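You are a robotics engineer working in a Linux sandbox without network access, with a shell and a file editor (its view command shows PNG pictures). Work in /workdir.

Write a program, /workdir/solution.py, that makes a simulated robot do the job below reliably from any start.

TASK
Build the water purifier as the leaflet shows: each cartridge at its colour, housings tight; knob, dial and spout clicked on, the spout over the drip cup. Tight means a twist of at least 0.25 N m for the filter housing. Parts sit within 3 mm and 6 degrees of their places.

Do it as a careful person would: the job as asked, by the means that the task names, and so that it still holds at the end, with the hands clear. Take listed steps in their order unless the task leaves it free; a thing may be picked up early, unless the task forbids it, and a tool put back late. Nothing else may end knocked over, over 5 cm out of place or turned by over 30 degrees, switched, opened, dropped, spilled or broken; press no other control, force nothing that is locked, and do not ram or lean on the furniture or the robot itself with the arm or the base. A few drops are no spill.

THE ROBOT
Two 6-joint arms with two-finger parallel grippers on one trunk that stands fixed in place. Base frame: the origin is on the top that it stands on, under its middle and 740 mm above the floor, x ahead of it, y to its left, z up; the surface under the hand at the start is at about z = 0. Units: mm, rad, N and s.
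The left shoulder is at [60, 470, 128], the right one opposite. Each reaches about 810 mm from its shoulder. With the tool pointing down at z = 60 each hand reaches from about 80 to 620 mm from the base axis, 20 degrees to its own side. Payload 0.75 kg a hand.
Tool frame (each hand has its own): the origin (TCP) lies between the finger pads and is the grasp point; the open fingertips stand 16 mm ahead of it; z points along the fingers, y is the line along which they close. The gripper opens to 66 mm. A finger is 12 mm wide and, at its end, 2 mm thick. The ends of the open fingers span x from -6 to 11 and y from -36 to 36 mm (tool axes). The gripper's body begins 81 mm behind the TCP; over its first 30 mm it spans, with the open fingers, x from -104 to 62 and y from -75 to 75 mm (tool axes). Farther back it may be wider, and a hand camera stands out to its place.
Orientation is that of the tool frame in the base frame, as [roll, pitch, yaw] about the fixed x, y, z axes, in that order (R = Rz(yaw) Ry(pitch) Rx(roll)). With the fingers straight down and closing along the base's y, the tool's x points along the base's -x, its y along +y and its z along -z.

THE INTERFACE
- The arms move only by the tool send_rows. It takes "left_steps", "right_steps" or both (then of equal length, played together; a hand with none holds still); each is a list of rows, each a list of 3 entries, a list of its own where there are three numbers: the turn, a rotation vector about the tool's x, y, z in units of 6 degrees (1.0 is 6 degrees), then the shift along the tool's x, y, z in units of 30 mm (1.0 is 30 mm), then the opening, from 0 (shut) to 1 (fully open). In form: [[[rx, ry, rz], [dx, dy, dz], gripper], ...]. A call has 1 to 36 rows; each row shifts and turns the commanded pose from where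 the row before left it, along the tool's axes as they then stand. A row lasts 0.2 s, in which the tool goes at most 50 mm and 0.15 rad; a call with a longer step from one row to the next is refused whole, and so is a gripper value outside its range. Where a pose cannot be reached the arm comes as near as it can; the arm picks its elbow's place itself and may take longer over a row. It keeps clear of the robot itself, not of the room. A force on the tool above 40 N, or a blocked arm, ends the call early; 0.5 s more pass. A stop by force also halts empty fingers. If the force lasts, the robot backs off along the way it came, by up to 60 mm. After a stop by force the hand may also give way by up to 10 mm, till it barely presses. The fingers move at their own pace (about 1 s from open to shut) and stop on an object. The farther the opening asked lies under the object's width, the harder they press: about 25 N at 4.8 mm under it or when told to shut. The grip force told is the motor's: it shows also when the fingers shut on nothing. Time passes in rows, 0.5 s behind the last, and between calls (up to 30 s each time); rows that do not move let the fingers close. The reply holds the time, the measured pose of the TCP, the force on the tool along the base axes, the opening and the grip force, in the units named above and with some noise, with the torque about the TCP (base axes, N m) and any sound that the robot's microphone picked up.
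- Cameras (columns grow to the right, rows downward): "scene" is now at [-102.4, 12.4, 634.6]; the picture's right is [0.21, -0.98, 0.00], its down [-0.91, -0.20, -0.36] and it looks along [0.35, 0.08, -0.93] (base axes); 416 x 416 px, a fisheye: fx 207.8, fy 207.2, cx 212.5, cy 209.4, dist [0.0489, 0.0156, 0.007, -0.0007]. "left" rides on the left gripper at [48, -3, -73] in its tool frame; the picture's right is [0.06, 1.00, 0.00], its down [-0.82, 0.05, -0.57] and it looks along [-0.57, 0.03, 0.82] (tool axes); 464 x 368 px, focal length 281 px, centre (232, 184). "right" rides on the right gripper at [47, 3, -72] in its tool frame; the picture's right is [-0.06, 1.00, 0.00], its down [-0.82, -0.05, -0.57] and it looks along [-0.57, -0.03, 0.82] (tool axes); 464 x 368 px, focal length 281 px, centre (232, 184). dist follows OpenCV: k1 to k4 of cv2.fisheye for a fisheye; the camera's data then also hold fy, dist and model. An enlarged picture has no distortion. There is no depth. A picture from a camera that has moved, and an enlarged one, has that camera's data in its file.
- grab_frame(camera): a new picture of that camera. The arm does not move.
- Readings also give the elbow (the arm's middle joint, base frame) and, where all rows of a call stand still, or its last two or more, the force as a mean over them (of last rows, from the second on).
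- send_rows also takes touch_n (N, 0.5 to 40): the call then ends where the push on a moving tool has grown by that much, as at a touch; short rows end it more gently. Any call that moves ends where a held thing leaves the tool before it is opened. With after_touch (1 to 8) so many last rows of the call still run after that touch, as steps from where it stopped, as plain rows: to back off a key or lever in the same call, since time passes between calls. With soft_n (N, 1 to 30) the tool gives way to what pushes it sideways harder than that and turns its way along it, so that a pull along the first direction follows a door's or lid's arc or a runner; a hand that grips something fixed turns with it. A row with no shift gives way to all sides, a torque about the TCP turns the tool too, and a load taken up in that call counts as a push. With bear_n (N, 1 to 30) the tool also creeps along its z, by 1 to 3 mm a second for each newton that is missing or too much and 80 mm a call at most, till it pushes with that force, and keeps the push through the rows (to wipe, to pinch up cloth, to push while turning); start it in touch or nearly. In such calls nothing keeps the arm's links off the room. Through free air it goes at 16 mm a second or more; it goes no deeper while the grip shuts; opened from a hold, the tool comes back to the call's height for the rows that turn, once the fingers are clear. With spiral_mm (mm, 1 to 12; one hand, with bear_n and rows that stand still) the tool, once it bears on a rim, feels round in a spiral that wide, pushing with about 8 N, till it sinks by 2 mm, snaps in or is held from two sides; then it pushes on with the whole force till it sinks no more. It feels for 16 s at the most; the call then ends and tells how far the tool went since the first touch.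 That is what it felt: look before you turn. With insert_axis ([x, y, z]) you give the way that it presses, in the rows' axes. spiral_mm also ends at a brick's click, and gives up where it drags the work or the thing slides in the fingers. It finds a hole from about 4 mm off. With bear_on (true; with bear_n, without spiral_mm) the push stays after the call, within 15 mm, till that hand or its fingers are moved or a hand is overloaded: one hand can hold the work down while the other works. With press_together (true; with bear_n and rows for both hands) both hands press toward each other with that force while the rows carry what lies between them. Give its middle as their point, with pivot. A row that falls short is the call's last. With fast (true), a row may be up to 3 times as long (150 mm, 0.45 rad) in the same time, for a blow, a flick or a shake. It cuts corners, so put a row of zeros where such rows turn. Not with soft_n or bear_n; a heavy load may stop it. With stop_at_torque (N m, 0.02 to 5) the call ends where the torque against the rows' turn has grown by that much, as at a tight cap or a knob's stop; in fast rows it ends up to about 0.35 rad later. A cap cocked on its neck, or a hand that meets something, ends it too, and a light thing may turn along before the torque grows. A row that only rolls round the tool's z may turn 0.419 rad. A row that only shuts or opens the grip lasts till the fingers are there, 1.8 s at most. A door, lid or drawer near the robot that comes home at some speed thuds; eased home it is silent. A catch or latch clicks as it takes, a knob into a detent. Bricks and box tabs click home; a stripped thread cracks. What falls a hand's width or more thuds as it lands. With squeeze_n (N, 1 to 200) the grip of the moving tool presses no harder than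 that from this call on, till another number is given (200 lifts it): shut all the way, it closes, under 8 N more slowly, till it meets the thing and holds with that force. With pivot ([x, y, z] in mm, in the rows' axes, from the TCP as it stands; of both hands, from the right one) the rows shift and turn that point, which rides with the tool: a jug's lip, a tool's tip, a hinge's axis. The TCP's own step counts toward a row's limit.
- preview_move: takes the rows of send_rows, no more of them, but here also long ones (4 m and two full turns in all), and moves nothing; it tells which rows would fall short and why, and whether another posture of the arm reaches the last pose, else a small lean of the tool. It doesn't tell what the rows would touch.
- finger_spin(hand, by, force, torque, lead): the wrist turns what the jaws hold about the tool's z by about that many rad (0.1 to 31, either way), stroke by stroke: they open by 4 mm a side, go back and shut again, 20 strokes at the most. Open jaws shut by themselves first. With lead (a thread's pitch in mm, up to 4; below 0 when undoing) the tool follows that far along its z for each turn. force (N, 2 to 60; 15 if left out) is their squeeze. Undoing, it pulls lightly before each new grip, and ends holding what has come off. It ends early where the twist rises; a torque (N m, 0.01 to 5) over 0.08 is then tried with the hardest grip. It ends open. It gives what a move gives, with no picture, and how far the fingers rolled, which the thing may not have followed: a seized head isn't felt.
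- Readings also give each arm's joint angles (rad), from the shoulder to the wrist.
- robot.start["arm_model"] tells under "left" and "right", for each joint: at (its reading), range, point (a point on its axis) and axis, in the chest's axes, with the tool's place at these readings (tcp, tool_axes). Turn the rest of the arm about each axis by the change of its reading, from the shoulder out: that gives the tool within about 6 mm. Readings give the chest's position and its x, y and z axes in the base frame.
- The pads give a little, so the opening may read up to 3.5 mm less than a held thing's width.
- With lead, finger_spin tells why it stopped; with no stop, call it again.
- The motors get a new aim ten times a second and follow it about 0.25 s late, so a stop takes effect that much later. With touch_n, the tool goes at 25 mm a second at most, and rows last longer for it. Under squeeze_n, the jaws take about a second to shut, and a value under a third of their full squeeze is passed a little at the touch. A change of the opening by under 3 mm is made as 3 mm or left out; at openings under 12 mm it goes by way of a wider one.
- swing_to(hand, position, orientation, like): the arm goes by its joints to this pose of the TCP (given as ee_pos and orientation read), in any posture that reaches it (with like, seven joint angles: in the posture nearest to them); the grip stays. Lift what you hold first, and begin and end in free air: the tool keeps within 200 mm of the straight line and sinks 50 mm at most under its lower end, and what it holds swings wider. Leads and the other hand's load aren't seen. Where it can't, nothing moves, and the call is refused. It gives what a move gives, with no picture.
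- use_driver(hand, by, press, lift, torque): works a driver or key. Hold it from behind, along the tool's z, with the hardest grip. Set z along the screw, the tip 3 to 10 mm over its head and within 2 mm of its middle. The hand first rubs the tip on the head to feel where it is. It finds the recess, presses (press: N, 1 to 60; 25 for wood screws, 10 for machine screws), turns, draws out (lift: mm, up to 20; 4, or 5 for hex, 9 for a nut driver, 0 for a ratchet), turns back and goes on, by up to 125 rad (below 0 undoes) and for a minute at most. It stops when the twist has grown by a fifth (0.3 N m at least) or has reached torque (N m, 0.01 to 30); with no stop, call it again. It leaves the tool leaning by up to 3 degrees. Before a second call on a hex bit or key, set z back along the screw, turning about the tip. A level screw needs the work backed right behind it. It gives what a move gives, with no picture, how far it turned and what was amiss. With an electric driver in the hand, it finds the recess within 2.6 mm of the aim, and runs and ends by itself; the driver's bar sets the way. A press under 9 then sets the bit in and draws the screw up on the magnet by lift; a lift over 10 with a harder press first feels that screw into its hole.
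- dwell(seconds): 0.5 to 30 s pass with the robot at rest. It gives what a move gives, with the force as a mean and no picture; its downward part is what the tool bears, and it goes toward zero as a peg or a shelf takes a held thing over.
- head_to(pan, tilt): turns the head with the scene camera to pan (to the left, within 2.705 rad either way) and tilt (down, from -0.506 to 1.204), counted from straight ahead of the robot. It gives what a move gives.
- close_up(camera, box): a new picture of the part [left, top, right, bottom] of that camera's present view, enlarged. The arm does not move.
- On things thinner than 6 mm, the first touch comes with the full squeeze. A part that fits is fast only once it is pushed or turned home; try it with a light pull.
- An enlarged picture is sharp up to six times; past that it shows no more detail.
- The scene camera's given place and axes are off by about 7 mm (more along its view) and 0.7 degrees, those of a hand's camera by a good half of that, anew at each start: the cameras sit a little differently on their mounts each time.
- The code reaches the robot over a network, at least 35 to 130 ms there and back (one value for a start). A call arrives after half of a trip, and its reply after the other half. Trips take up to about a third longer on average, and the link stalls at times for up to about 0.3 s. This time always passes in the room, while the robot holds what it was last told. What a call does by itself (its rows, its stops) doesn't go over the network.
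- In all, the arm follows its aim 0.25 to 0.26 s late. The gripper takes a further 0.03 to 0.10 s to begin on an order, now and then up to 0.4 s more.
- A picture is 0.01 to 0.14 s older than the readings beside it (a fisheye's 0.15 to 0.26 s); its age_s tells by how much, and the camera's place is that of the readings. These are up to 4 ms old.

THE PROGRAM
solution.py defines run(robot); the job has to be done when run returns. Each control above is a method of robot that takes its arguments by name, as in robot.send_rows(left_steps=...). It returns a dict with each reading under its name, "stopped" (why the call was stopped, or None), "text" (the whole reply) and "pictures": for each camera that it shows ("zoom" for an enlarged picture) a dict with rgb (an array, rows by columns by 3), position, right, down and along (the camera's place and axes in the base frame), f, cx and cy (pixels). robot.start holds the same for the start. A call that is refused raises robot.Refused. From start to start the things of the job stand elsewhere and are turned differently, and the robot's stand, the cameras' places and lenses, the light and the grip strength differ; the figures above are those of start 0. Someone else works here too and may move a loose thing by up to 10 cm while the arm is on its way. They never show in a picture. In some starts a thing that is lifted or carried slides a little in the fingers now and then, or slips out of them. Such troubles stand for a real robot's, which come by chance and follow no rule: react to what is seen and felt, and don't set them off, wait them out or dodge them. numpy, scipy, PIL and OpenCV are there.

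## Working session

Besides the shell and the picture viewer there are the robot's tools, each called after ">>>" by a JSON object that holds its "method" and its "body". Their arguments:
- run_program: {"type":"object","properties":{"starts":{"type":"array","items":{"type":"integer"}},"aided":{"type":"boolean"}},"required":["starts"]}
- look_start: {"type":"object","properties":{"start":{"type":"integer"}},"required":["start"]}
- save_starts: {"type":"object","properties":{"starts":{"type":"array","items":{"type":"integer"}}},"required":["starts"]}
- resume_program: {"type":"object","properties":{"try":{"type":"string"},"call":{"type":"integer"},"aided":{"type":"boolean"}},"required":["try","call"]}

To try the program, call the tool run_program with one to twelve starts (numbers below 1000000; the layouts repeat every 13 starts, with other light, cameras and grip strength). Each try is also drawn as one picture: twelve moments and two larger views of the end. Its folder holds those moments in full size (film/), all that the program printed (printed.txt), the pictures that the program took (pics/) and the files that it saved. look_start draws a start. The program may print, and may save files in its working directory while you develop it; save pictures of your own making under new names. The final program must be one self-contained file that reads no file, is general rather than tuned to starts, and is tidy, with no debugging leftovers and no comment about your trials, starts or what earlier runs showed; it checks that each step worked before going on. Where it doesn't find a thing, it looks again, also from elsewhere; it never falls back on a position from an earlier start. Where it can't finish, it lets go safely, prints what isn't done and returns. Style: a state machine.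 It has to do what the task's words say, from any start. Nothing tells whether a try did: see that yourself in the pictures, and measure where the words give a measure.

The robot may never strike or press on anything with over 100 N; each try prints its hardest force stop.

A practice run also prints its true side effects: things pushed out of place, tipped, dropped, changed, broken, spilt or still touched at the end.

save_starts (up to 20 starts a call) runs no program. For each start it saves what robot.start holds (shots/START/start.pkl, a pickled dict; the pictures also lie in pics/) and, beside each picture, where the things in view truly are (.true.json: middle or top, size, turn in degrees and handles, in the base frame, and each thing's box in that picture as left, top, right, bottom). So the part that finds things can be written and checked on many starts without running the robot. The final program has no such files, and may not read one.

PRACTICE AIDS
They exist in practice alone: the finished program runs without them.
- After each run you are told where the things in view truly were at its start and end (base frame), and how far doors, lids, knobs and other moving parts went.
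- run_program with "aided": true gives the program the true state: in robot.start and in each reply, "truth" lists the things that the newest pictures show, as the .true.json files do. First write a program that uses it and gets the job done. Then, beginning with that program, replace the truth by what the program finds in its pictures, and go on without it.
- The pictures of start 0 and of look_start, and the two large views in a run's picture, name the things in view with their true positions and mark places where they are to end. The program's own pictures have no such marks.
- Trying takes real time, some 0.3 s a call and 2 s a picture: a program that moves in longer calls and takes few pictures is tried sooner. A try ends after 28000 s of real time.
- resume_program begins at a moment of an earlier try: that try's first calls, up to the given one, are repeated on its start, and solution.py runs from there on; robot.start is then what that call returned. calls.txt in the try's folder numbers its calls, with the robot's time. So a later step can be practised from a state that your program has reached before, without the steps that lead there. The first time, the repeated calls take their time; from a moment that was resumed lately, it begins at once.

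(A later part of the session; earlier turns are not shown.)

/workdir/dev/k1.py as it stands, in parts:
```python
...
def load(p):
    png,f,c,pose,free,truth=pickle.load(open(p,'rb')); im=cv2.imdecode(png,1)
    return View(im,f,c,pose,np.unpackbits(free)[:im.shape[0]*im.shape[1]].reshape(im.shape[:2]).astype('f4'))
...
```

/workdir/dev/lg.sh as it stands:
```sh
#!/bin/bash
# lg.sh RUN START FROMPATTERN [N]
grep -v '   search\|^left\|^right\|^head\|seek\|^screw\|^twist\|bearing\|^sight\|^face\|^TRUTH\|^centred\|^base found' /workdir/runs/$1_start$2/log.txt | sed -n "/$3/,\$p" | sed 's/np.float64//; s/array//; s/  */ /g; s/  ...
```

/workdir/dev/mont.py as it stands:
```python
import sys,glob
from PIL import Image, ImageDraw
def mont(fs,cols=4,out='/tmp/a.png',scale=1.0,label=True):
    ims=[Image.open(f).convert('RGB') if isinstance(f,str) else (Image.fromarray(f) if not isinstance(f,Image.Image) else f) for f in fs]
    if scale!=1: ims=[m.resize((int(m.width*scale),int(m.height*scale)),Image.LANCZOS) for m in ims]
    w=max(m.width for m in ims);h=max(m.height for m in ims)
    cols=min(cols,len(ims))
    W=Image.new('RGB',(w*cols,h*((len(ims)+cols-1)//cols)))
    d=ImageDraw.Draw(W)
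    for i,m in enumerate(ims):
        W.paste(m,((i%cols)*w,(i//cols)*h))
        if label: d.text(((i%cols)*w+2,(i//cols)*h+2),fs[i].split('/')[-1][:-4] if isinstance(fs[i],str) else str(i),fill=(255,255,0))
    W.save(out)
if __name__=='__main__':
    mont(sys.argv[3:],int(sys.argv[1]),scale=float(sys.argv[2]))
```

```bash
cd /workdir/dev; cat src/65_scan.py; cat src/50_planning.py | sed -n 1,110p; cat t_spy.py
```

```text
# ---------------------------------------------------------- finding things

# The scores that are needed to believe that a part lies in some way.
USUAL, ON_STUB, FALLEN, LEANING = 0.42, 0.5, 0.55, 0.6


def tones(view):
    """Per pixel: how much lighter and how much bluer it is than the bare table around it."""
    small = np.log(cv2.resize(view.rgb, None, fx=1 / 8, fy=1 / 8, interpolation=cv2.INTER_AREA).clip(4))
    shown = cv2.resize(view.free, small.shape[1::-1], interpolation=cv2.INTER_AREA)[..., None]
    table = np.median(small[shown[..., 0] > 0.9], axis=0)
    for reach, width in ((30, 0.2), (16, 0.1), (9, 0.06), (6, 0.05)):
        off = small - table
        unlike = (off ** 2 + 8 * (off - off.mean(2, keepdims=True)) ** 2).mean(2, keepdims=True)
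        weight = shown * np.exp(-unlike / width ** 2)
        table = table + blurred(weight * off, reach) / (blurred(weight, reach)[..., None] + 0.01)
    tone = np.log(blurred(view.rgb, 1.0).clip(4)) - cv2.resize(table, view.rgb.shape[1::-1])
    return np.dstack([tone.mean(2), tone[..., 2] - tone[..., 0]]).astype(np.float32)


def changes(view, before):
    """Where a picture differs from an earlier one from the same place, or where that one showed nothing."""
    step = np.log(blurred(view.rgb, 1.0).clip(4) / blurred(before.rgb, 1.0).clip(4))
    step = np.abs(step - np.median(step[::5, ::5], axis=(0, 1))).max(2)
    return cv2.dilate(((blurred(step, 1.5) > 0.07) | (before.free < 1)).astype(np.float32), np.ones((5, 5)))


def postures(shape):
    """The ways in which a shape rests on a level top over the origin: as it is laid out, and after a fall."""
    if shape is SPOUT:
        return [], [turned(lying(shape), 6)]
    upright, inverted, sideways = np.eye(4)[None], flipped(shape)[None], turned(lying(shape), 7.5)
    return {RING: ([upright], []), CARTRIDGE: ([upright], [sideways[:24]]),
            HOUSING: ([sideways, upright], [inverted])}.get(shape, ([upright], [inverted, sideways]))


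def tumbles(shape):
    """The ways in which a shape may lean on something, a little over the origin."""
    if shape is SPOUT:
        tilts = rotation(np.c_[grid((-0.2, 0, 0.2), (-0.3, 0, 0.3)), np.zeros(9)])
        axes = turned(pose_of(tilts[:, None] @ lying(shape)[:, :3, :3]).reshape(-1, 4, 4), 9)[:, :3, :3]
    else:
        count = int(shape.size ** 2 / 11)
        slopes = np.arccos(np.linspace(0.99, {RING: 0.3, CARTRIDGE: 0}.get(shape, -0.9), count))
        axes = turn(2, np.arange(count) * 2.4) @ turn(1, slopes)
    return pose_of(axes, UP * 15 - axes @ shape.centre)


def settled(bench, shape, pose):
    """The pose nearest to this one in which a shape rests on a level top."""
    ways, middle = np.concatenate(sum(postures(shape), [])), carry(pose, shape.centre)[:2]
    if shape in (RING, CARTRIDGE):
        ways = np.concatenate([ways, ways @ flipped(shape)])
    likeness = (ways * pose)[:, :3, 2 * shape.round:3].sum((1, 2))
    return shifted(ways[likeness.argmax()], np.r_[middle, bench.floor(middle[None])])


def rested(shape, pose, eye, solids, reach=75):
    """The pose moved along the line of sight till the shape meets something."""
    poses = shifted(pose, span(reach, 1.5)[:, None] * unit(carry(pose, shape.centre) - eye))
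    points = spread_over(poses, surface_points(shape, 24))
    return poses[np.argmax(np.minimum(clearance(points, solids), points[..., 2].min(-1)) < -0.5)]


def surfaced(shape, pose, eye, slack=5.0):
    """The pose drawn back along the line of sight if it has the shape deeper in the table than errors explain."""
    sunk, way = -slack - carry(pose, surface_points(shape))[:, 2].min(), eye - carry(pose, shape.centre)
    return shifted(pose, max(sunk, 0) * way / max(way[2], 40))


def distinct(shape, poses):
    """Of the poses near the first one, those that are unlike all before them."""
    kept = []
    for pose in poses:
        gaps = [(np.linalg.norm(carry(pose, shape.centre) - carry(other, shape.centre)),
                 pose[:3, 2] @ other[:3, 2]) for other in kept]
        if not gaps or gaps[0][0] < 50 and all(gap > 8 or parallel < 0.97 for gap, parallel in gaps):
            kept.append(pose)
    return kept


class Scan:
    """A picture of the table in which the things of the job are looked for."""
    spots = grid(np.arange(-80, 700, 2.5), np.arange(-620, 621, 2.5))

    def __init__(self, view, bench, before=None):
        self.view, self.bench = view, bench
        self.changed = None if before is None else changes(view, before)
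        self.tones = tones(view)
        self.places = np.c_[self.spots, bench.floor(self.spots)]
        self.telling = np.ones_like(view.free)  # how much a pixel's colour tells of a loose thing
        for label in BASE.labels[1:]:
            corners = view.project(carry(bench.base, label + grid((-34, 34), (-9, 9), [0])))[0]
            cv2.fillConvexPoly(self.telling, cv2.convexHull(corners.clip(-2e4, 2e4).astype(np.int32)), 0.45)
        self.telling *= view.free

    def coloured(self, colour, known=()):
        """The pixels of a colour, but for those that the known parts account for."""
        low, high = zip(*colour)
        mask = (cv2.inRange(self.tones, low, high) > 0) * self.telling
        for part in known:
            shape = part.kind.shape
            for pixel, depth in zip(*self.view.project(carry(part.pose, shape.samples))):
                radius = int(shape.size / 13 * self.view.f / max(depth, 50) + 0.5)
                cv2.circle(mask, pixel.clip(-2e4, 2e4).astype(int).tolist(), radius, 0, -1)
        return mask

    def seen(self, points, solids):
        """Which of the points the picture shows."""
        seen = self.view.shows(points)
        for solid in solids:
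            seen &= ~solid.hides(points, self.view.eye, 0.0)
        return seen

    def judge(self, shape, mask, pose, others, tilt=0.004):
        """Fits a shape near a pose. Returns how well it matches (at most 1) and the fit."""
        fit = fit_shape([self.view], shape, pose, [tilt, tilt, 0.08, 5, 5, 0.5], 4, others)
        samples = carry(fit.pose, shape.samples)
        seen = self.seen(samples, others)
        if not seen.any() or min(clearance(samples, others), samples[:, 2].min()) < -4:
            return 0.0, fit
        share = look_up(mask, self.view.project(samples[seen])[0]).mean()
        return fit.found * min(share / 0.75, 1) * min(fit.visible / 0.7, 1) ** 0.5, fit

    def search(self, shape, mask, ways, others, places, free=False):
        """Matches of a shape in one of the given ways at one of the places. If it is free, it
        may be nearer or farther, and lean on whatever is there."""
        near = blurred(mask, 0.7 * shape.radius * self.view.f / self.view.eye[2])
        centres = places + UP * carry(ways[0], shape.centre)[2]
        keep = look_up(near, self.view.project(centres)[0]) > 0.06
        if places is self.places:
            keep[keep] = clearance(centres[keep, None], others) > 0
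        sifted, poses, sigma = [], [], 1.5 if len(ways) == 1 else 2.0
        for way, some in product(ways, np.array_split(places[keep], keep.sum() // 5000 + 1)):
            pixels = self.view.project(some[:, None] + carry(way, shape.samples[::2]))[0]
            poses.append(shifted(way, some[look_up(mask, pixels).mean(1) > 0.4 + 0.15 * free]).astype(np.float32))
            if sum(map(len, poses)) > 150000:
                sifted, poses = [*sifted, promising(self.view, shape, np.concatenate(poses), sigma)], []
        if sifted and poses:
            poses = [promising(self.view, shape, np.concatenate(poses), sigma)]
        guesses = best_poses(self.view, shape, np.concatenate(sifted + poses), sigma, 12 + 12 * free, 6)
        if free:
            guesses = [rested(shape, pose, self.view.eye, others) for pose in guesses]
            guesses = [pose for pose in guesses if clearance(carry(pose, surface_points(shape, 24)), others) < 7]
        return [self.judge(shape, mask, pose, others, 0.08 if free else 0.004) for pose in guesses]

    def find_leaflet(self):
        """The leaflet as a leaning card and the stand behind it, by its lower edge."""
        bright = cv2.morphologyEx(self.coloured(PALE), cv2.MORPH_OPEN, np.ones((3, 3))).astype(np.uint8)
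        outline = self.view.project(carry(self.bench.base, grid((-166, 166), (-79, 79), (0, DECK))))[0]
        cv2.fillConvexPoly(bright, cv2.convexHull(outline.astype(np.int32)), 0)
        _, labels, stats, _ = cv2.connectedComponentsWithStats(bright)
        card = labels == 1 + np.argmax((stats[1:, cv2.CC_STAT_TOP] < 8) * stats[1:, cv2.CC_STAT_AREA])
        columns = np.flatnonzero(card.any(0))
        rays = self.view.rays(np.c_[columns, len(card) - card[::-1, columns].argmax(0)])
        edge = self.view.eye - rays * self.view.eye[2] / rays[:, 2:]
        slope = theilslopes(edge[:, 0], edge[:, 1])[0]
        offset = np.median(edge[:, 0] - slope * edge[:, 1])
        edge = edge[np.abs(edge[:, 0] - slope * edge[:, 1] - offset) < 6, 1]
        middle, half = (edge.min() + edge.max()) / 2, np.ptp(edge) / 2 + 5
        foot = pose_of(turn(2, -np.arctan(slope)), (offset + slope * middle, middle, 0))
        return [box((0, -half, -5), (150, half, 320)).placed(foot @ pose_of(turn(1, 30 * DEG)))]

    def find_base(self):
        """Follows the base if it has been shifted."""
        bench = self.bench
        for steps in (np.zeros((1, 6)), grid([0], [0], span(0.5, 0.025), span(120, 4), span(120, 4), [0])):
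            for pose in best_poses(self.view, BASE, nudged(bench.base, steps), 2.5, 3, 10):
                on_it = [solid.placed(pose @ inverse(bench.base))
                         for part in bench.parts if part.home for solid in part.solids]
                fit = fit_shape([self.view], BASE, pose, [0.002, 0.002, 0.03, 6, 6, 0.5], 6, on_it)
                if fit.visible < 0.04 and len(steps) == 1:
                    return
                if fit.found > 0.55 and fit.visible > 0.04:
                    say('head base %.2f %.2f' % (fit.found, fit.visible), step_between(bench.base, fit.pose) * (150, 150, 150, 1, 1, 1))  #dev
                    if np.linalg.norm(step_between(bench.base, fit.pose) * (150, 150, 150, 1, 1, 1)) > 2.5:
                        bench.move_base(level(fit.pose))
                    return
        raise Trouble("the base is not to be seen")

    def find_stand(self, shape):
        """Finds the rings' board or the spout's block, unless it is still where it was."""
        stands = self.bench.stands
        known = stands.pop(shape, None)
        others = self.bench.solids(*(part for part in self.bench.parts if not part.home))
        wood = self.coloured(WOOD)
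        if known is None or self.judge(shape, wood, known, others)[0] < 0.25:
            places = self.places[::3] * (1, 1, 0)
            matches = self.search(shape, wood, turned(np.eye(4), 4)[:45], others, places)
            score, fit = max(matches, key=lambda match: match[0], default=(0.0, None))
            known = fit.pose if score > 0.25 else known
        if known is not None:
            stands[shape] = known
        self.places = np.c_[self.spots, self.bench.floor(self.spots)]

    def still_there(self, part):
        """Whether a part lies where it is thought to, or may lie hidden there."""
        others = self.bench.solids(part)
        score, fit = self.judge(part.kind.shape, self.coloured(part.colour), part.pose, others)
        hidden = self.seen(carry(part.pose, part.kind.shape.samples), others).mean() < 0.5
        return hidden or score > 0.35 and np.linalg.norm(step_between(part.pose, fit.pose)[3:]) < 8

    def chances(self, part):
        """How a part may lie, the usual ways first: the score that is needed, the ways and the places."""
        shape, stands = part.kind.shape, self.bench.stands
        usual, fallen = postures(shape)
        yield from ((USUAL, ways, self.places) for ways in usual)
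        if shape is SPOUT and PEG_BLOCK in stands:
            around = stands[PEG_BLOCK][:3, 3] + grid(span(24, 2), span(24, 2), [0])
            yield USUAL, turned(pose_of(SPOUT_ON_PEG[:3, :3], UP * SPOUT_ON_PEG[2, 3]), 5), around
        if part.losses:
            seats = np.array([carry(self.bench.base, twin.seat[:3, 3]) for twin in self.bench.twins(part)])
            if shape is SPOUT:
                yield ON_STUB, np.vstack([turned(np.eye(4), 4), turned(shifted(SPOUT_LOOSE, 3 * UP), 4)]), seats
            else:
                yield USUAL, np.eye(4)[None], seats + UP * part.kind.drop * (shape is HOUSING)
        yield from ((FALLEN, ways, self.places if shape.round else self.places * (1, 1, 0)) for ways in fallen)
        if part.losses:
            near = np.linalg.norm(self.spots - part.losses[0][:2, 3], axis=1) < (120 if self.changed is None else 400)
            yield LEANING, tumbles(shape), self.places[near][::1 if shape.round else 3]

    def find_part(self, part):
        """Looks for a part all over the picture. Poses that have been followed up in vain count less."""
        shape, others, matches = part.kind.shape, self.bench.solids(part), []
        known = [other for other in self.bench.parts if part.losses and other.pose is not None and other.is_like(part)]
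        for needed, ways, places in self.chances(part):
            if matches and needed > USUAL and not part.losses:
                break
            moved = part.losses and self.changed is not None
            vague = moved or needed == ON_STUB or shape is CUP and part.losses and needed > USUAL
            mask = self.coloured(WIDER.get(part.colour, part.colour) if vague else part.colour, known)
            if moved:
                mask *= self.changed
            for score, fit in self.search(shape, mask, ways, others, places, needed == LEANING):
                missed = sum(np.linalg.norm((fit.pose - pose)[:3, 2:] * (25, 1)) < 10 for pose in part.leads)
                score *= fit.evenness if needed > USUAL else 1
                merit = score - 0.8 * needed - 0.15 * missed
                score > 0.3 and say('   search', part.name, needed, '%.2f' % score, fit.pose[:3, 3], fit.pose[:3, 2], '%.2f %.2f w%.2f' % (fit.found, fit.visible, fit.worst))  #dev
                if score > needed * (0.8 if moved else 1):
                    matches.append((merit, fit.pose))
        if matches:
            poses = [pose for _, pose in sorted(matches, key=lambda match: -match[0])]
            part.pose, part.rivals = poses[0], distinct(shape, poses)[1:10] * bool(part.losses)
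            part.leads += (part.pose,) * bool(part.losses)

    def find_loose_things(self):
        """Checks the stands and the loose parts that are known, and looks for the others, the tall ones first."""
        for shape in (RING_BOARD, PEG_BLOCK):
            self.find_stand(shape)
        loose = [part for part in self.bench.parts if not part.home]
        for part in loose:
            checkable = part.pose is not None and not part.fallen and not self.bench.entry(part, part.pose)
< truncated 53 characters >t):
                part.pose = None
        for part in sorted(loose, key=lambda part: (part.kind is not FILTER, -part.kind.shape.size)):
            if part.pose is None:
                self.find_part(part)


# ---------------------------------------------------------------- planning

BACK_OFF = 60.0  # along the fingers, before a grasp and after a release
HOVER = 10.0  # under a part that waits over its place
LIFT = 25.0  # off the table
HOOK_TILTS = 13 * DEG, 7 * DEG  # of a ring, as it is dipped over its head and as it is let go
CRAMPED = 4.0  # what a stance loses if the hand barely clears what is around
FOLDED = 140.0  # nearer than this to its shoulder's axis, a hand may meet its own arm


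def clearance(points, solids, limit=26.0):
    """The least distance of each set of points (..., n, 3) from the solids, up to the limit."""
    flat = points.reshape(-1, 3)
    least = np.full(len(flat), float(limit))
    x, y, z = np.ascontiguousarray(flat.T, np.float32)
    for solid in solids:
        reach = np.abs(solid.pose[:3, :3]) @ np.r_[solid.half[:1], solid.half[-2:]] + limit
        low, high = np.float32([solid.pose[:3, 3] - reach, solid.pose[:3, 3] + reach])
        near = np.flatnonzero((z < high[2]) & (x > low[0]) & (x < high[0]) & (y > low[1]) & (y < high[1]))
        if len(near):
            least[near] = np.minimum(least[near], solid.distance(flat[near]))
    return least.reshape(points.shape[:-1]).min(-1)


def surface_points(shape, around=10):
    """Points over the outside of a shape's cylinders."""
    points = []
    for solid in shape.solids:
        radius, half = solid.half
        rings = grid(np.arange(around) * 2 * np.pi / around, np.linspace(-half, half, 2 + int(half / 10)))
        points.append(carry(solid.pose, np.c_[radius * np.cos(rings[:, 0]), radius * np.sin(rings[:, 0]), rings[:, 1]]))
    return np.concatenate(points)


def spread_over(poses, points):
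    return points @ np.swapaxes(poses[..., :3, :3], -1, -2) + poses[..., None, :3, 3]


def arm_clearance(arm, q, points, solids, limit=26.0):
    """Room of the hand's points and of the arm's links from the solids and the table."""
    elbow, wrist, tool = arm.links(q)
    hand = spread_over(tool, points)
    links = elbow[..., None, :] + np.linspace(0, 1, 8)[:, None] * (wrist - elbow)[..., None, :]
    return np.min([clearance(hand, solids, limit), hand[..., 2].min(-1), clearance(links, solids, limit + 38) - 38], 0)


def plan_path(arm, goal, points, solids, margin=35.0):
    """Corners of a way through joint space that keeps a margin, except near its own ends."""
    start = arm.joints
    ends = np.array([start, goal])
    end_room = arm_clearance(arm, ends, points, solids, margin + 5)
    end_points = spread_over(arm.forward(ends), points[::12])
    random = np.random.default_rng(0)

    def is_free(a, b):
        q = np.linspace(a, b, 3 + int(np.abs(b - a) @ (45, 45, 30, 16, 16, 9)))
        spots = spread_over(arm.forward(q), points[::12])
        gone = np.linalg.norm(spots[:, None] - end_points, axis=-1).max(-1)
        needed = np.minimum(margin, (end_room - 3 + 0.25 * np.maximum(gone - 20, 0)).min(1))
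        return np.all(arm_clearance(arm, q, points, solids, margin + 5) >= needed)

    def raised(q, up, back):
        pose = arm.forward(q)
        inward = unit((arm.shoulder - pose[:3, 3]) * (1, 1, 0))
        lifted, room = arm.solve(shifted(pose, up * UP + back * inward))
        return lifted if room > 0 and np.abs(lifted - q).max() < 1.2 else q - np.array([0, up / 520, 0, 0, 0, 0])

    if is_free(start, goal):
        return [start, goal]
    lifts = [(0, 0), (50, 0), (100, 0), (100, 50), (160, 0), (170, 70), (240, 50), (300, 100)]
    exits = [[(up, q) for up, back in lifts for q in [raised(end, up, back)] if not up or is_free(end, q)]
             for end in ends]
    for _, a, b in sorted(((i + j, a, b) for i, a in exits[0] for j, b in exits[1]), key=lambda way: way[0]):
        if is_free(a, b):
            return [start, a, b, goal]
    trees = [[[end, q] for _, q in found] for end, found in zip(ends, exits)]
    for attempt in range(500):
        grown, other = trees[attempt % 2], trees[1 - attempt % 2]
        branch = grown[random.integers(len(grown))]
        q = branch[-1] + random.normal((0, -0.1, 0, 0, 0, 0), (0.15, 0.15, 0.2, 0.2, 0.25, 0.4))
        if arm.solve(arm.forward(q))[1] < 0 or q[4] < 0.2 or not is_free(branch[-1], q):
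            continue
        grown.append(branch + [q])
        for far in sorted(other, key=lambda way: way[-1][1])[:2]:
            if is_free(q, far[-1]):
                way = grown[-1] + far[::-1]
                return way[::-1] if attempt % 2 else way
    if margin > 12:
        return plan_path(arm, goal, points, solids, margin / 2)
    raise Trouble("no free way for the arm")


def spread_for(kind, letting_go=False):
    """The opening with which the fingers come to a part or leave it."""
    return min(kind.width + (10 if kind.wall or letting_go else 20), FULL_OPENING)


def pinches(kind, hold):
    """Tool poses in a part's own frame for one way to take it, and their leans."""
    slim = hold.past == 0
    leans = np.array([0, 8, 16, 24, 31, 37, 43, 48] + ([] if slim else [56, 65, 75, 85, 95])) * DEG
    bearings, leans, aside, rolls = grid(np.arange(hold.sides) * 2 * np.pi / hold.sides, np.r_[leans, -leans[1:]],
                                         np.unique([-kind.wall, kind.wall]), span(0.41 * bool(hold.out), 0.2)).T
    axes = turn(0, rolls) @ tool_axes(bearings, leans)
    pads = PINCH - hold.past * UP + slim * 2.75 * np.sign(leans)[:, None] * X_AXIS + aside[:, None] * Y_AXIS
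    heights = hold.height + slim * 2.5 * np.abs(np.sin(leans))
    return pose_of(axes, heights[:, None] * UP + hold.out * X_AXIS - (axes @ pads[..., None])[..., 0]), np.abs(leans)


def flipped(shape):
import pickle, time, sys, os, io, traceback
LOG=open('log.txt','w',buffering=1)
TXT=open('texts.txt','w',buffering=1)
SAGF=open('sag.txt','w',buffering=1)
np.set_printoptions(precision=2,suppress=True,linewidth=220)
def say(*a):
    print(*a,file=LOG); print('#',*a,file=TXT)
def note(arm,last,way):
    print(arm.side,arm.jaw,*np.round(np.r_[arm.aim,arm.read_joints,last,way,arm.drift,arm.friction,arm.reads('contact_force')],5),file=SAGF)
class Spy:
    def __init__(s,robot,n=0): s.r=robot; s.n=n; s.start=robot.start; s.Refused=robot.Refused; s.truth=robot.start.get('truth'); s.known={}
    def __getattr__(s,name):
        fn=getattr(s.r,name)
        def call(**kw):
            try: r=fn(**kw)
            except s.Refused as e:
                say('REFUSED',name,e); raise
            s.n+=1
            if r.get('truth'):
                s.truth=r['truth']
                for t in s.truth:
                    if 'base' in t['name']: s.known['base']=t
            short={k:(len(v) if k.endswith('steps') else np.round(v,2).tolist() if isinstance(v,(list,float)) else v) for k,v in kw.items()}
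            text=r['text'] if name not in('grab_frame','close_up') else ''
            keep=[l for l in text.split('\n') if not l.startswith(('left_','right_','chest','head pan','t:'))]
            print(s.n,name,short,r.get('t'),'|'.join(keep),file=TXT)
            if r.get('stopped') or 'heard:' in text or 'out of reach' in text: print('   !',s.n,r.get('stopped'),[l[:150] for l in keep if 'heard' in l or 'out of reach' in l],file=LOG)
            return r
        return call
SPY=[None]
def show(tag,view,items,scale=1.25):
    im=cv2.resize((255*(np.clip(view.rgb,0,255)/255)**.8).astype('u1'),None,fx=scale,fy=scale,interpolation=cv2.INTER_CUBIC)
    for shape,pose in items:
        e=shape.edges(carry(inverse(pose),view.eye)); P=carry(pose,e[:,:3]); u=view.project(P)[0]
        for a,w,ok in zip(u,e[:,9],view.shows(P)):
            if ok: cv2.circle(im,tuple(((a*scale-.5)*8).astype(int).tolist()),5,(255,0,0) if w>.9 else (0,255,0),-1,cv2.LINE_AA,3)
    cv2.imwrite('v%04d_%s.jpg'%(SPY[0].n,tag),im[...,::-1])
    with open('w%04d_%s.pkl'%(SPY[0].n,tag),'wb') as f: pickle.dump((cv2.imencode('.png',view.rgb.clip(0,255).astype('u1'))[1],view.f,view.centre,view.pose,np.packbits(view.free>.5),SPY[0].truth),f)
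def show_bench(scan):
    b=scan.bench
    show('bench',scan.view,[(BASE,b.base)]+list(b.stands.items())+[(p.kind.shape,p.pose) for p in b.parts if p.pose is not None and not p.home],1.0)
    bad=[(p.name,None if p.pose is None else versus(None,p.pose,p,b)) for p in b.parts if not p.home and (p.pose is None or SPY[0].truth and np.linalg.norm(versus(None,p.pose,p,b)[:3])>10)]
    if bad: say('BENCH off',bad)
def _shared():
    d={k:v for k,v in globals().items() if isinstance(v,(Kind,Lathe,SwanNeck,Slab,PurifierBase))}
    d.update({k:globals()[k] for k in 'WHITE PALE GREY BLACK BLUE CLEAR ORANGE WOOD CHROME'.split()}); return d
class _P(pickle.Pickler):
    def persistent_id(s,o):
        if isinstance(o,Spy): return 'robot'
        if isinstance(o,View): return 'view'
        if isinstance(o,(Kind,Lathe,SwanNeck,Slab,PurifierBase,tuple)):
            for k,v in s.shared.items():
                if v is o: return k
        if isinstance(o,type) and globals().get(o.__name__) is o and o.__module__==Job.__module__: return o.__name__
class _U(pickle.Unpickler):
    def persistent_load(s,k): return SPY[0] if k=='robot' else None if k=='view' else globals()[k]
def save_state(job,state):
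    r=job.rig.reading; job.rig.reading={k:v for k,v in r.items() if k not in('pictures','truth')}
    with open('s%04d_%s.pkl'%(SPY[0].n,state),'wb') as f: p=_P(f); p.shared=_shared(); p.dump((job,state,SPY[0].n))
    job.rig.reading=r
def upgrade(job):
    if not hasattr(job,'last_survey'): job.last_survey=None
    for a in job.rig.arms:
        if not hasattr(a,'drift'): a.drift,a.friction=np.zeros(6),FRICTION
def load_state(robot,path):
    SPY[0]=Spy(robot); job,state,n=_U(open(path,'rb')).load(); SPY[0].n=n; job.rig.take(robot.start); upgrade(job); return job,state
def true_pose(t):
    c=np.array(t['centre'],float); yaw=t['yaw']*DEG
    if 'swan' in t['name']:
        R=turn(2,yaw-np.pi/2)@turn(1,t['tilt']*DEG); return pose_of(R,c-R@[31,0,62.5])
    if t['tilt']>45:
        R=turn(2,yaw)@turn(1,t['tilt']*DEG); return pose_of(R,c-R[:,2]*t['size'][2]/2)
    return pose_of(turn(2,yaw),[*c[:2],t['foot_top_z'][0]])
def true_name(part): return {'spout':'swan-neck spout'}.get(part.name,part.name.rstrip(' 123'))
def versus(job,pose,part=None,bench=None):
    """own estimate of the middle minus the true one (in the calibrated frame), own tilt, true tilt"""
    part=part or job.part; bench=bench or job.bench
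    T=[t for t in SPY[0].truth or [] if t['name']==true_name(part)]
    if not T or 'base' not in SPY[0].known: return np.full(5,np.nan)
    fix=bench.base@inverse(true_pose(SPY[0].known['base']))
    mine=carry(pose,[31,0,62.5] if part.kind is SWAN_NECK else part.kind.shape.centre)
    t=min(T,key=lambda t:np.linalg.norm(carry(fix,t['centre'])-mine))
    return np.r_[mine-carry(fix,t['centre']),angle_between(pose[:3,2],UP)/DEG,t['tilt']].round(1)
def truth_of(name):
    T=SPY[0].truth or []; b=SPY[0].known.get('base')
    if not b: return ''
    B=inverse(true_pose(b))
    return ' ; '.join('%s z%s tilt %s yaw %d'%(carry(B,t['centre'])[:2].round(),t['foot_top_z'],t['tilt'],t['yaw']-b['yaw']) for t in T if name==t['name'] and np.all(np.abs(carry(B,t['centre'])[:2])<(170,80)))+' base %s %s'%(b['centre'],b['yaw'])
def drive(job,state,until=None):
    state=getattr(job,state); t0=time.time()
    while state:
        name=state.__name__
        if name not in('choose','screw','release'): save_state(job,name)
        if until and until(job,name): return
        if os.path.exists('/workdir/dev/STOP'): return
        say('--',SPY[0].n,name,round(job.rig.reading['t']),'real',round(time.time()-t0))
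        part=job.part
        try: state=state()
        except (Trouble,SPY[0].Refused) as e:
            say('TROUBLE',name,e); state=job.recover(e)
        except Exception:
            say('CRASH',traceback.format_exc()); raise
        if name in('inspect','leave_housing'): say('TRUTH',part.name,truth_of(true_name(part)))
def run(robot):
    SPY[0]=Spy(robot); job=Job(SPY[0]); k=int(os.getcwd().split('start')[-1])
    if k>=1000: globals()["MOST_TRIES"]=14 if k>=4000 else 7
    if 3000<=k<4000:
        plain=Job.measure_goal
        def off(self):
            plain(self)
            if self.kind is DRIP_GRILLE and self.part.tries<=1: self.bias=shifted(self.bias,2.8*turn(2,k*2.4)[:,0]); say('FORCED',2.8*turn(2,k*2.4)[:,0])
        Job.measure_goal=off
        plain_release=Job.release
        def release(self):
            if self.kind is DRIP_GRILLE and self.part.tries<=1 and self.entry: self.bias=shifted(self.bias,-2.8*turn(2,k*2.4)[:,0])
            return plain_release(self)
        Job.release=release
    if 4000<=k<6000:
        rnd=np.random.default_rng(k); plain_bring=Job.bring; plain_send=Arm.send; dropped=set(); armed=[False]
        def bring(self):
            armed[0]=self.part.name not in dropped and (k<5000 or rnd.random()<.4); dropped.add(self.part.name)
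            try: return plain_bring(self)
            finally: armed[0]=False
        def send(self,rows,**kw):
            if not armed[0] or len(rows)<8: return plain_send(self,rows,**kw)
            armed[0]=False; n=rnd.integers(1,len(rows)-5); jaw=min((self.opening+5)/66,1)
            plain_send(self,rows[:n]+[[a,b,jaw] for a,b,_ in rows[n:n+3]]); plain_send(self,[[[0,0,0],[0,0,0],0.]]); say('FORCED DROP at',self.pose[:3,3]); self.rest()
            return 'the held thing left the tool'
        Job.bring,Arm.send=bring,send
    if 6000<=k<7000:
        plain_bring=Job.bring; plain_plan=Job.plan; stage={}
        def plan(self):
            n=self.part.name
            if self.kind.shape.round and stage.get(n,0) in(0,2):
                if stage.get(n,0)==2:
                    for lean,roll,d in((0,0,150),(.6,1,200),(.5,-2,170)):
                        if self.aim_camera(self.arm,self.part.pose[:3,3],lean,roll,d): self.sight(self.part.pose,8,[0],.02)
                if stage.get(n,0)==0 or k<6500: self.part.pose=self.part.pose@flipped(self.kind.shape)
                else: self.part.fallen=True
                stage[n]=stage.get(n,0)+1; say('PRETEND',n,stage[n])
            return plain_plan(self)
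        def bring(self):
            if stage.get(self.part.name)==1 and self.move.goal[2,2]>.9:
                stage[self.part.name]=2; self.move=self.bench.plan_rest(self.part,self.arm,self.grip)
            return plain_bring(self)
        Job.plan,Job.bring=plan,bring
    if 1000<=k<5000 or 6000<=k<7000:
        drive(job,'orient',lambda job,name:name=='choose')
        for p in job.bench.parts[:13 if k<2000 else 11 if k>=6500 else 9]:
            p.done=True
            if p.kind in(BOWL,DRIP_CUP): job.bench.fixtures.insert(0,cylinder(27,0,144 if p.kind is BOWL else 51,(job.bench.base@p.seat)[:2,3]))
        return drive(job,'choose')
    drive(job,'orient')
```

```bash
cd /workdir/dev; ./lg.sh 057 86 'PLAN drip cup' 60 | cut -c1-260
```

```text
PLAN drip cup right merit 2.01 (([ 330., -100.]), (0.0)) leans 24 24 from [ 207. -367.92 -0. ] truth [ 0.5 3.5 -0. 0.2 0. ]
654:approach 656:locate 658:grasp grasp err 0.4 opening 52.8 force 32.7 shift [1.36 0.95 0.77]
665:lift grip 0.76/0.81 vis 0.83 [ 0.16 0.23 0.09 0.55 -0.16 1.05] opening 52.8 truth [ 5.7 -1.9 -2.5 1.1 1. ] before [ 6.3 -1.2 -1.7 1.3 1. ]
668:bring 669:align grip 0.71/0.74 vis 0.84 [-0.34 -0.75 -0.14 -0.22 -0.44 -0.28] opening 52.8 truth [ 3.1 -1.4 -1.6 1.2 1. ] before [ 3. -0.8 -1.8 0.4 1. ]
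671:set_down down to -2 [ 0.43 -0.19 -1.18] [0.0, 0.0, 0.0]
673:release 675:inspect 677:survey 686:plan PLAN drip cup left merit 1.05 seat leans 16 16 from [330.24 -99.44 -1.13] truth [ 3.3 -1.2 -1.1 0.4 0. ]
686:approach 688:locate 690:grasp grasp err 0.9 opening 53.2 force 32.6 shift [ 1.05 -0.25 0.52]
698:lift grip 0.64/0.70 vis 0.83 [ 0.25 0.13 -0.04 1.88 0.2 0.68] opening 53.2 truth [ 1.6 0.3 -2.4 0.4 0. ] before [ 2.6 -1. -1.2 0.4 0. ]
701:bring 702:align grip 0.58/0.56 vis 0.84 [ 0.07 -0.18 -0.06 -0.05 -0.25 -0.2 ] opening 53.2 truth [-0.4 -3.2 -0.5 0.2 0. ] before [-0.2 -3.2 -0.7 0.2 0. ]
705:insert down to -2 [-0.51 -0.58 2.1 ] [-2.6, 6.2, 1.4]
down to -2 [-0.59 -0.36 1.94] [-2.2, 5.2, 1.7]
711:release 713:inspect 715:choose 715:survey 724:plan PLAN drip grille left merit 1.43 seat leans 24 24 from [398. 352.65 -0.03] truth [-1.1 0.1 -0.5 0. 0. ]
724:approach 726:locate 728:grasp grasp err 0.5 opening 44.8 force 33.4 shift [-0.29 0.29 -1.02]
736:lift grip 0.85/0.85 vis 0.76 [ 0.26 -0.08 -0.11 -0.69 0.05 -1.58] opening 44.8 truth [-4.2 1.3 -1.5 0.1 0. ] before [-4.2 1.3 -3.2 0.4 0. ]
739:bring 740:align grip 0.87/0.95 vis 0.76 [ 0.11 -0.07 -0.06 0.13 -0.14 0.25] opening 44.8 truth [-0.8 -2.9 -0.7 0.1 0. ] before [-0.7 -3. -0.4 0. 0. ]
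743:insert down to 0 [-0.61 -0.52 2.6 ] [-1.0, 1.0, 0.8]
down to 0 [ 0.15 -0.64 2.43] [0.4, -0.2, 2.2]
749:release 751:inspect TROUBLE inspect the drip grille has not stayed where it was put
753:retreat 756:choose 756:survey  ! 757 None ['heard: thud, thud']
BENCH off [('drip grille', ([-328.8, -181. , -0.4, 0. , 180. ]))]
765:visit 765:plan PLAN drip grille left merit 0.86 seat leans 43 43 from [ -1.44 188.66 0.08] truth [-328.8 -181. -0.4 0. 180. ]
765:approach 767:locate fallen: level 0.74 leaning 0.75 [-342.7 -189.2 -5.9 179.3 180. ] [-342.3 -189. -6. 176.4 180. ]
769:plan PLAN drip grille left merit 0.11 (([413.18, 383.18]), (-135.00000000000003)) leans 49 42 from [-14.82 180.67 4.29] truth [-342.3 -189.1 -5.2 179.3 180. ]
769:approach 771:locate fallen: level 0.37 leaning 0.48 [-351.4 -192.8 2.2 179.9 180. ] [-351.7 -188.6 7.6 163.7 180. ]
TROUBLE locate the drip grille is not where it was
773:retreat 776:choose 776:survey 785:visit 786:review fallen: level 0.89 leaning 0.89 [ -4.2 -0.1 -1.3 179.4 180. ] [ -2.7 -0.5 -1.5 171.5 180. ]
788:plan PLAN drip grille left merit 1.07 (([410. , 375.5]), (90.0)) leans 38 53 from [323.28 369.63 8.16] truth [ -4.2 -0.1 -1.3 179.4 180. ]
788:approach 790:locate fallen: level 0.85 leaning 0.86 [ -4.8 -0. -1.1 179.8 180. ] [ -6.5 0.7 -2.3 174.2 180. ]
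792:grasp grasp err 0.9 opening 0.0 force 24.0 shift [0.08 0.46 0.4 ]
TROUBLE grasp the drip grille is not in the fingers
795:retreat 798:review fallen: level 0.32 leaning 0.56 [ 0.5 0.9 -3.4 179.6 180. ] [ 2.2 -3.2 6.6 129.3 180. ]
800:plan PLAN drip grille left merit 1.29 (([413.18, 383.18]), (-135.00000000000003)) leans 3 42 from [312.47 371.22 18.31] truth [ 4. -3.9 10.5 129.3 180. ]
800:approach 802:locate fallen: level 0.21 leaning 0.77 [ 1.6 -6.7 16.1 89.7 180. ] [ -3.3 0.6 14.4 153. 180. ]
804:plan PLAN drip grille left merit 1.23 (([413.18, 383.18]), (-135.00000000000003)) leans 21 42 from [304.09 376.78 23.45] truth [ -3.3 0.6 14.4 153. 180. ]
804:approach 806:locate fallen: level 0.97 leaning 0.67 [ -5.1 -1.8 -1.3 179.5 180. ] [ -5.4 4.9 10.7 164.4 180. ]
808:plan PLAN drip grille left merit 1.05 (([410. , 375.5]), (90.0)) leans 37 53 from [301.5 376.27 8.25] truth [ -5.1 -1.8 -1.3 179.5 180. ]
808:approach 810:locate fallen: level 0.80 leaning 0.82 [ -5.7 -0.2 -1. 179.7 180. ] [ -7.3 0. -1.4 173.4 180. ]
812:grasp grasp err 0.6 opening 44.8 force 32.4 shift [-0.22 0.25 0.66]
816:lift grip 0.93/0.93 vis 0.79 [-0.35 -0.29 -0.25 1.12 -0.21 2.1 ] opening 44.8 truth [ -5.6 -0.4 -1.6 179.2 179. ] before [ -3.4 -0.3 -0.6 179.6 179. ]
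819:bring 820:align grip 0.94/0.94 vis 0.78 [-0.11 0.5 -0.07 0.26 0.83 -1.38] opening 44.8 truth [-5.6 0.5 -0.6 91. 92. ] before [-4.7 1.7 -1.2 90.5 92. ]
822:set_down down to -2 [-0.04 0.14 -0.57] [-5.1, 3.5, 1.7]
824:release 826:inspect 828:survey 837:plan PLAN drip grille left merit 1.40 seat leans 50 37 from [409.28 374.88 23.15] truth [-5.4 0.1 0.4 87.4 90. ]
837:approach 839:locate fallen: level 0.92 leaning 0.91 [-4.8 -1.9 -0.2 90.9 90. ] [-4.8 -0.9 0.2 91.6 90. ]
841:grasp grasp err 0.6 opening 45.0 force 32.8 shift [-0.34 -0.34 -0.05]
845:lift grip 0.92/0.92 vis 0.74 [ 0.03 -1.52 -0.09 0.78 1.29 -0.26] opening 45.0 truth [-4.1 -1.6 -1.3 92.6 90. ] before [-5.4 -2.3 -0.9 91. 90. ]
848:bring 849:align grip 0.95/0.95 vis 0.74 [ 0.4 -0.27 0.4 0.29 -1.14 -0.44] opening 45.0 truth [-1.7 -2.5 -1.5 0.8 2. ] before [-2.6 -1.8 -2. 0.2 2. ]
852:insert down to 0 [ 0.81 -0.37 -1.04] [-0.5, 0.8, -2.1]
856:release 858:inspect 860:tamp tamp [ 0.03 0.29 -0.2 ] 36.0
874:inspect TROUBLE inspect the drip grille does not sit right
876:retreat 879:choose 879:survey BENCH off [('drip grille', ([ 2.9, 2.6, 11.6, 9.2, 0. ]))]
888:plan PLAN drip grille left merit 0.48 seat leans 33 37 from [140.43 84.31 38.17] truth [ 2.9 2.6 11.6 9.2 0. ]
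888:approach 890:locate fallen: level 0.62 leaning 0.75 [-1.3 -1.4 1.6 0. 0. ] [ 2.8 5.4 20. 3.2 0. ]
892:grasp grasp err 0.5 opening 0.0 force 26.3 shift [-0.05 -0.33 0.19]
TROUBLE grasp the drip grille is not in the fingers
895:retreat 898:review fallen: level 0.54 leaning 0.75 [-0.9 -1.4 1.4 0. 0. ] [ 5.1 5.1 21.2 5.6 0. ]
900:plan PLAN drip grille left merit 1.38 seat leans 36 31 from [141.46 86.59 47.76] truth [ 5.1 5.1 21.2 5.6 0. ]
900:approach 902:locate fallen: level 0.47 leaning 0.73 [2.9 2.2 0.8 0.1 0. ] [14.6 10.3 18.3 7.7 0. ]
904:plan PLAN drip grille left merit 1.35 seat leans 16 24 from [151.59 92.54 44.8 ] truth [14.6 10.3 18.3 7.7 0. ]
904:approach 906:locate fallen: level 0.59 leaning 0.76 [10.7 0.7 1.5 0.1 0. ] [ 8.7 9.2 20.8 9.2 0. ]
908:grasp grasp err 0.8 opening 0.0 force 25.9 shift [ 0.03 1.14 -0.4 ]
```

```bash
cd /workdir/runs/057_start86; awk '/^743 |# -- 743/{f=1} f{print} /^758 /{exit}' texts.txt | cut -c1-330; ls v074[0-9]* v075[0-9]*; sed -n 110,178p ../../dev/src/50_planning.py; grep -n "DRIP_CUP\|DRIP_GRILLE\|^CUP\|^GRILLE" -A2 ../../dev/src/20_shapes.py | head -60
```

```text
743 close_up {'camera': 'left', 'box': [108, 23, 361, 223]} None 
#    seek 0.95 0.95 0.95 0.95 0.95 0.94 0.38 0.39 0.95 0.95 0.95 0.39
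# grip 0.87/0.95 vis 0.76 [ 0.11 -0.07 -0.06  0.13 -0.14  0.25] opening 44.8 truth [-0.8 -2.9 -0.7  0.1  0. ] before [-0.7 -3.  -0.4  0.   0. ]
# -- 743 insert 1257 real 1206
744 send_rows {'left_steps': 6, 'touch_n': 20} 1259.7 left joints allow a turn about the tool's z of: [1.745, -4.189]
745 send_rows {'left_steps': 1} 1260.5 left joints allow a turn about the tool's z of: [1.745, -4.189]
746 send_rows {'left_steps': 1} 1261.4 left joints allow a turn about the tool's z of: [1.745, -4.189]
747 send_rows {'left_steps': 1} 1262.2 left joints allow a turn about the tool's z of: [1.745, -4.189]
# centred 0.6 [-0.48 -0.13 10.32]
748 send_rows {'left_steps': 6, 'touch_n': 20} 1264.2 left joints allow a turn about the tool's z of: [1.745, -4.189]
# down to 0 [-0.61 -0.52  2.6 ] [-1.0, 1.0, 0.8]
749 send_rows {'left_steps': 4, 'touch_n': 20} 1265.7 left joints allow a turn about the tool's z of: [1.745, -4.189]
# down to 0 [ 0.15 -0.64  2.43] [0.4, -0.2, 2.2]
# -- 749 release 1266 real 1214
750 send_rows {'left_steps': 1, 'squeeze_n': 200} 1266.8 left joints allow a turn about the tool's z of: [1.745, -4.189]
751 send_rows {'left_steps': 9} 1269.2 left joints allow a turn about the tool's z of: [1.92, -4.189]
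# -- 751 inspect 1269 real 1218
752 grab_frame {'camera': 'left'} None 
753 close_up {'camera': 'left', 'box': [152, 12, 305, 134]} None 
#    seek 0.03 0.02 0.20 0.26 0.25 0.24 0.22 0.27 0.26 0.27 0.26 0.21
# sight drip grille found 0.29/0.27 w0.17 vis 0.93 [-5.59 12.    1.74 -0.06 -4.55 12.14] truth [ -7.4 -30.9 -41.9  13.2   8. ]
# TROUBLE inspect the drip grille has not stayed where it was put
# TRUTH drip grille [114. -60.] z[92.0, 110.0] tilt 8 yaw 322 base [265.0, 42.0, 28.0] -179.0
# -- 753 retreat 1269 real 1219
754 send_rows {'left_steps': 1, 'squeeze_n': 200} 1270.8 left joints allow a turn about the tool's z of: [1.92, -4.189]
755 swing_to {'hand': 'left', 'position': [156.39, 96.15, 132.53], 'like': [1.14, -0.04, 0.0, 2.02, 0.45, 0.9, -1.15], 'orientation': [3.12, 0.46, 1.08]} 1271.6 
756 send_rows {'left_steps': 9} 1274.0 left joints allow a turn about the tool's z of: [1.92, -4.189]
# -- 756 choose 1274 real 1222
# -- 756 survey 1274 real 1222
757 send_rows {'left_steps': 22} 1279.1 left joints allow a turn about the tool's z of: [2.793, -3.142]|heard: thud, thud
758 close_up {'camera': 'scene', 'box': [105, 194, 231, 320]} None 
v0741_base.jpg
v0743_grip.jpg
v0753_sight.jpg
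def flipped(shape):
    """The step that turns a round shape end over end where it stands."""
    return pose_of(turn(0, np.pi), UP * shape.height)


@cache
def grasps_of(kind, awkward=False):
    """The tool poses in a part's own frame that keep the hand clear of the part, what each costs, and what more
    it costs to push with it. Where it lies awkwardly, a round part may also be taken across or by its other end."""
    found, solids = [], kind.shape.solids
    for hold in kind.holds:
        grasps, leans = pinches(kind, hold)
        fits = clearance(spread_over(grasps, hand_points(kind.width)[FINGER_POINTS:]), solids) > 8
        if kind is SWAN_NECK:
            for distance in np.arange(0, BACK_OFF, 8):
                fits &= clearance(spread_over(backed(grasps, distance), hand_points(spread_for(kind))), solids) > 6
            flat = np.abs(grasps[:, 0, 1]) < 0.01
            for opening in (kind.width, kind.width + 12):
                fits &= flat | (clearance(spread_over(grasps, hand_points(opening)), solids[2:]) > 8)
        costs = hold.cost + (3.0 if kind.wall else 0.6) * leans[fits]
        found.append((grasps[fits], costs, np.full(len(costs), hold.out / 50)))
    if awkward and kind.shape.round and not kind.wall:
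        grasps, leans = pinches(kind, Hold(kind.shape.height / 2, 4))
        across = grasps[leans > 50 * DEG]
        grasps = np.concatenate([across, flipped(kind.shape) @ np.concatenate([across, found[-1][0]])])
        grasps = grasps[clearance(spread_over(grasps, hand_points(kind.width)), solids) > -0.7]
        found.append((grasps, np.ones(len(grasps)), np.ones(len(grasps))))
    return [np.concatenate(column) for column in zip(*found)]


def backed(tool, distance=BACK_OFF):
    return shifted(tool, -distance * tool[..., :3, 2])


def stance_quality(arm, tools, rise, opening, solids, shut=None):
    """How well the arm can stand at tool poses, come to them along the fingers, shut them so far
    and rise from them: at most 2, and minus infinity if it cannot."""
    if len(tools) > 400:
        return np.concatenate([stance_quality(arm, some, rise, opening, solids, shut)
                               for some in np.array_split(tools, len(tools) // 300 + 1)])
    ways = np.stack([tools, backed(tools), shifted(tools, rise * UP), backed(tools, BACK_OFF / 2),
                     shifted(tools, rise / 2 * UP)], 1)
    q, room = arm.solve(ways)
    room = room.min(1)
    able = (room > 0) & (np.ptp(q, axis=1).max(1) < 1.0)
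    if shut is not None:
        able &= clearance(spread_over(tools, hand_points(shut)[:TIP_POINTS]), solids) > 0
    quality = np.full(len(tools), -np.inf)
    if able.any():
        points = hand_points(opening)
        tips = spread_over(shifted(tools[able], 6 * UP), points[:TIP_POINTS])
        tips = np.minimum(clearance(tips, solids), tips[..., 2].min(-1))
        rest = arm_clearance(arm, q[able], points[TIP_POINTS:], solids).min(1)
        twist = np.abs(q[able, 0, 3]) * 0.15 + np.abs(q[able, 0, 5]) * 0.05 + np.abs(tools[able, 2, 1])
        least = np.minimum(tips + 1, rest)
        cramped = np.select([least > 5, least > -1], [0, CRAMPED + 0.3 * (5 - least)], np.inf)
        folded = np.linalg.norm((spread_over(ways[able, :3], points[FINGER_POINTS:]) - arm.shoulder)[..., :2], axis=-1)
        cramped += np.clip((FOLDED - folded.min((1, 2))) / 10, 0, 3)
        quality[able] = np.minimum(room[able] / 0.3, 1) ** 0.5 + np.minimum(rest / 25, 1) - twist - cramped
    return quality


def hooked(grasps, tilt):
    """Grasps of a ring, turned about its held wall so that its free side dips."""
    wall = (grasps @ np.r_[PINCH, 1])[..., :3] * (1, 1, 0)
    axes = rotation(np.cross(unit(wall), UP) * tilt)
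    return pose_of(axes, wall - (axes @ wall[..., None])[..., 0]) @ grasps


267:CUP = Lathe([(0, 0, 0), (26, 0, 0), (27, 1, 0), (27, 22, 1), (24.1, 22, 1), (24.1, 17, 0.3), (20.9, 17, 0.5),
268-             (20.9, 5, 0.3), (0, 5, 0)], within=(21, 3, 14), mark=(1, 16, 25, 0.12))
269:GRILLE = Lathe([(0, 0, 0), (22, 0, 0), (23.5, 1.5, 0), (23.5, 9, 0.7), (0, 9, 0)], within=(20.5, 7, 9),
270-               mark=(1, 1, 16, 0.3))
271-COLLAR = Lathe([(9.5, 0, 0), (18, 0, 0), (18, 8, 0.5), (16, 10, 0.5), (9.5, 10, 1)], pitch=1.7, within=(13.5, 8, 10),
--
318:DRIP_CUP = Kind(CUP, 54, (Hold(9),), rest=0, entry=5)
319:DRIP_GRILLE = Kind(GRILLE, 47, (Hold(4.5), Hold(6.5, cost=0.6)), rest=16, entry=6, drop=2, straddle=36)
320-SPOUT_COLLAR = Kind(COLLAR, 36, (Hold(2), Hold(4.5, cost=0.5)), rest=0, entry=25)
321-SWAN_NECK = Kind(SPOUT, 10, (Hold(88, 13, 0, 2), Hold(52, 11, 0.4, 24), Hold(52, 5, 0.8, 24),
--
379:              ("drip cup", DRIP_CUP, GREY, BASE.seat), ("drip grille", DRIP_GRILLE, PALE, BASE.seat),
380-              ("spout collar", SPOUT_COLLAR, CHROME, BASE.stub), ("spout", SWAN_NECK, CHROME, BASE.stub)]
381-    return [Part(name, kind, colour, pose_of(turn(2, -92 * DEG), at + UP * kind.rest))
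```

```bash
cd /workdir/runs/057_start86; python3 ../../dev/mont.py 3 0.8 v0741_base.jpg v0743_grip.jpg v0753_sight.jpg; python3 - <<'E'
import pickle,cv2,numpy as np,glob
for f in ['w0753_sight.pkl','w0743_grip.pkl']:
    d=pickle.load(open(f,'rb'))
    print(f,[ (t['name'],t['centre'],t['foot_top_z'],t['tilt']) for t in d[-1] if 'drip' in t['name']])
E
ls pics | sed -n 1,2p; ls pics | grep -E "^75[0-9]|^74[0-9]"
```

```text
w0753_sight.pkl [('drip cup', [147.0, 101.0, 89.0], [72.0, 107.0], 10), ('drip grille', [150.0, 100.0, 101.0], [92.0, 110.0], 8)]
w0743_grip.pkl [('drip cup', [142.0, 77.0, 37.0], [26.0, 48.0], 0), ('drip grille', [143.0, 77.0, 74.0], [69.0, 79.0], 0)]
000_left.json
000_left.png
740_zoom.json
740_zoom.png
741_zoom.json
741_zoom.png
742_zoom.json
742_zoom.png
743_zoom.json
743_zoom.png
746_left.json
746_left.png
747_zoom.json
747_zoom.png
757_left.json
757_left.png
758_zoom.json
758_zoom.png
```

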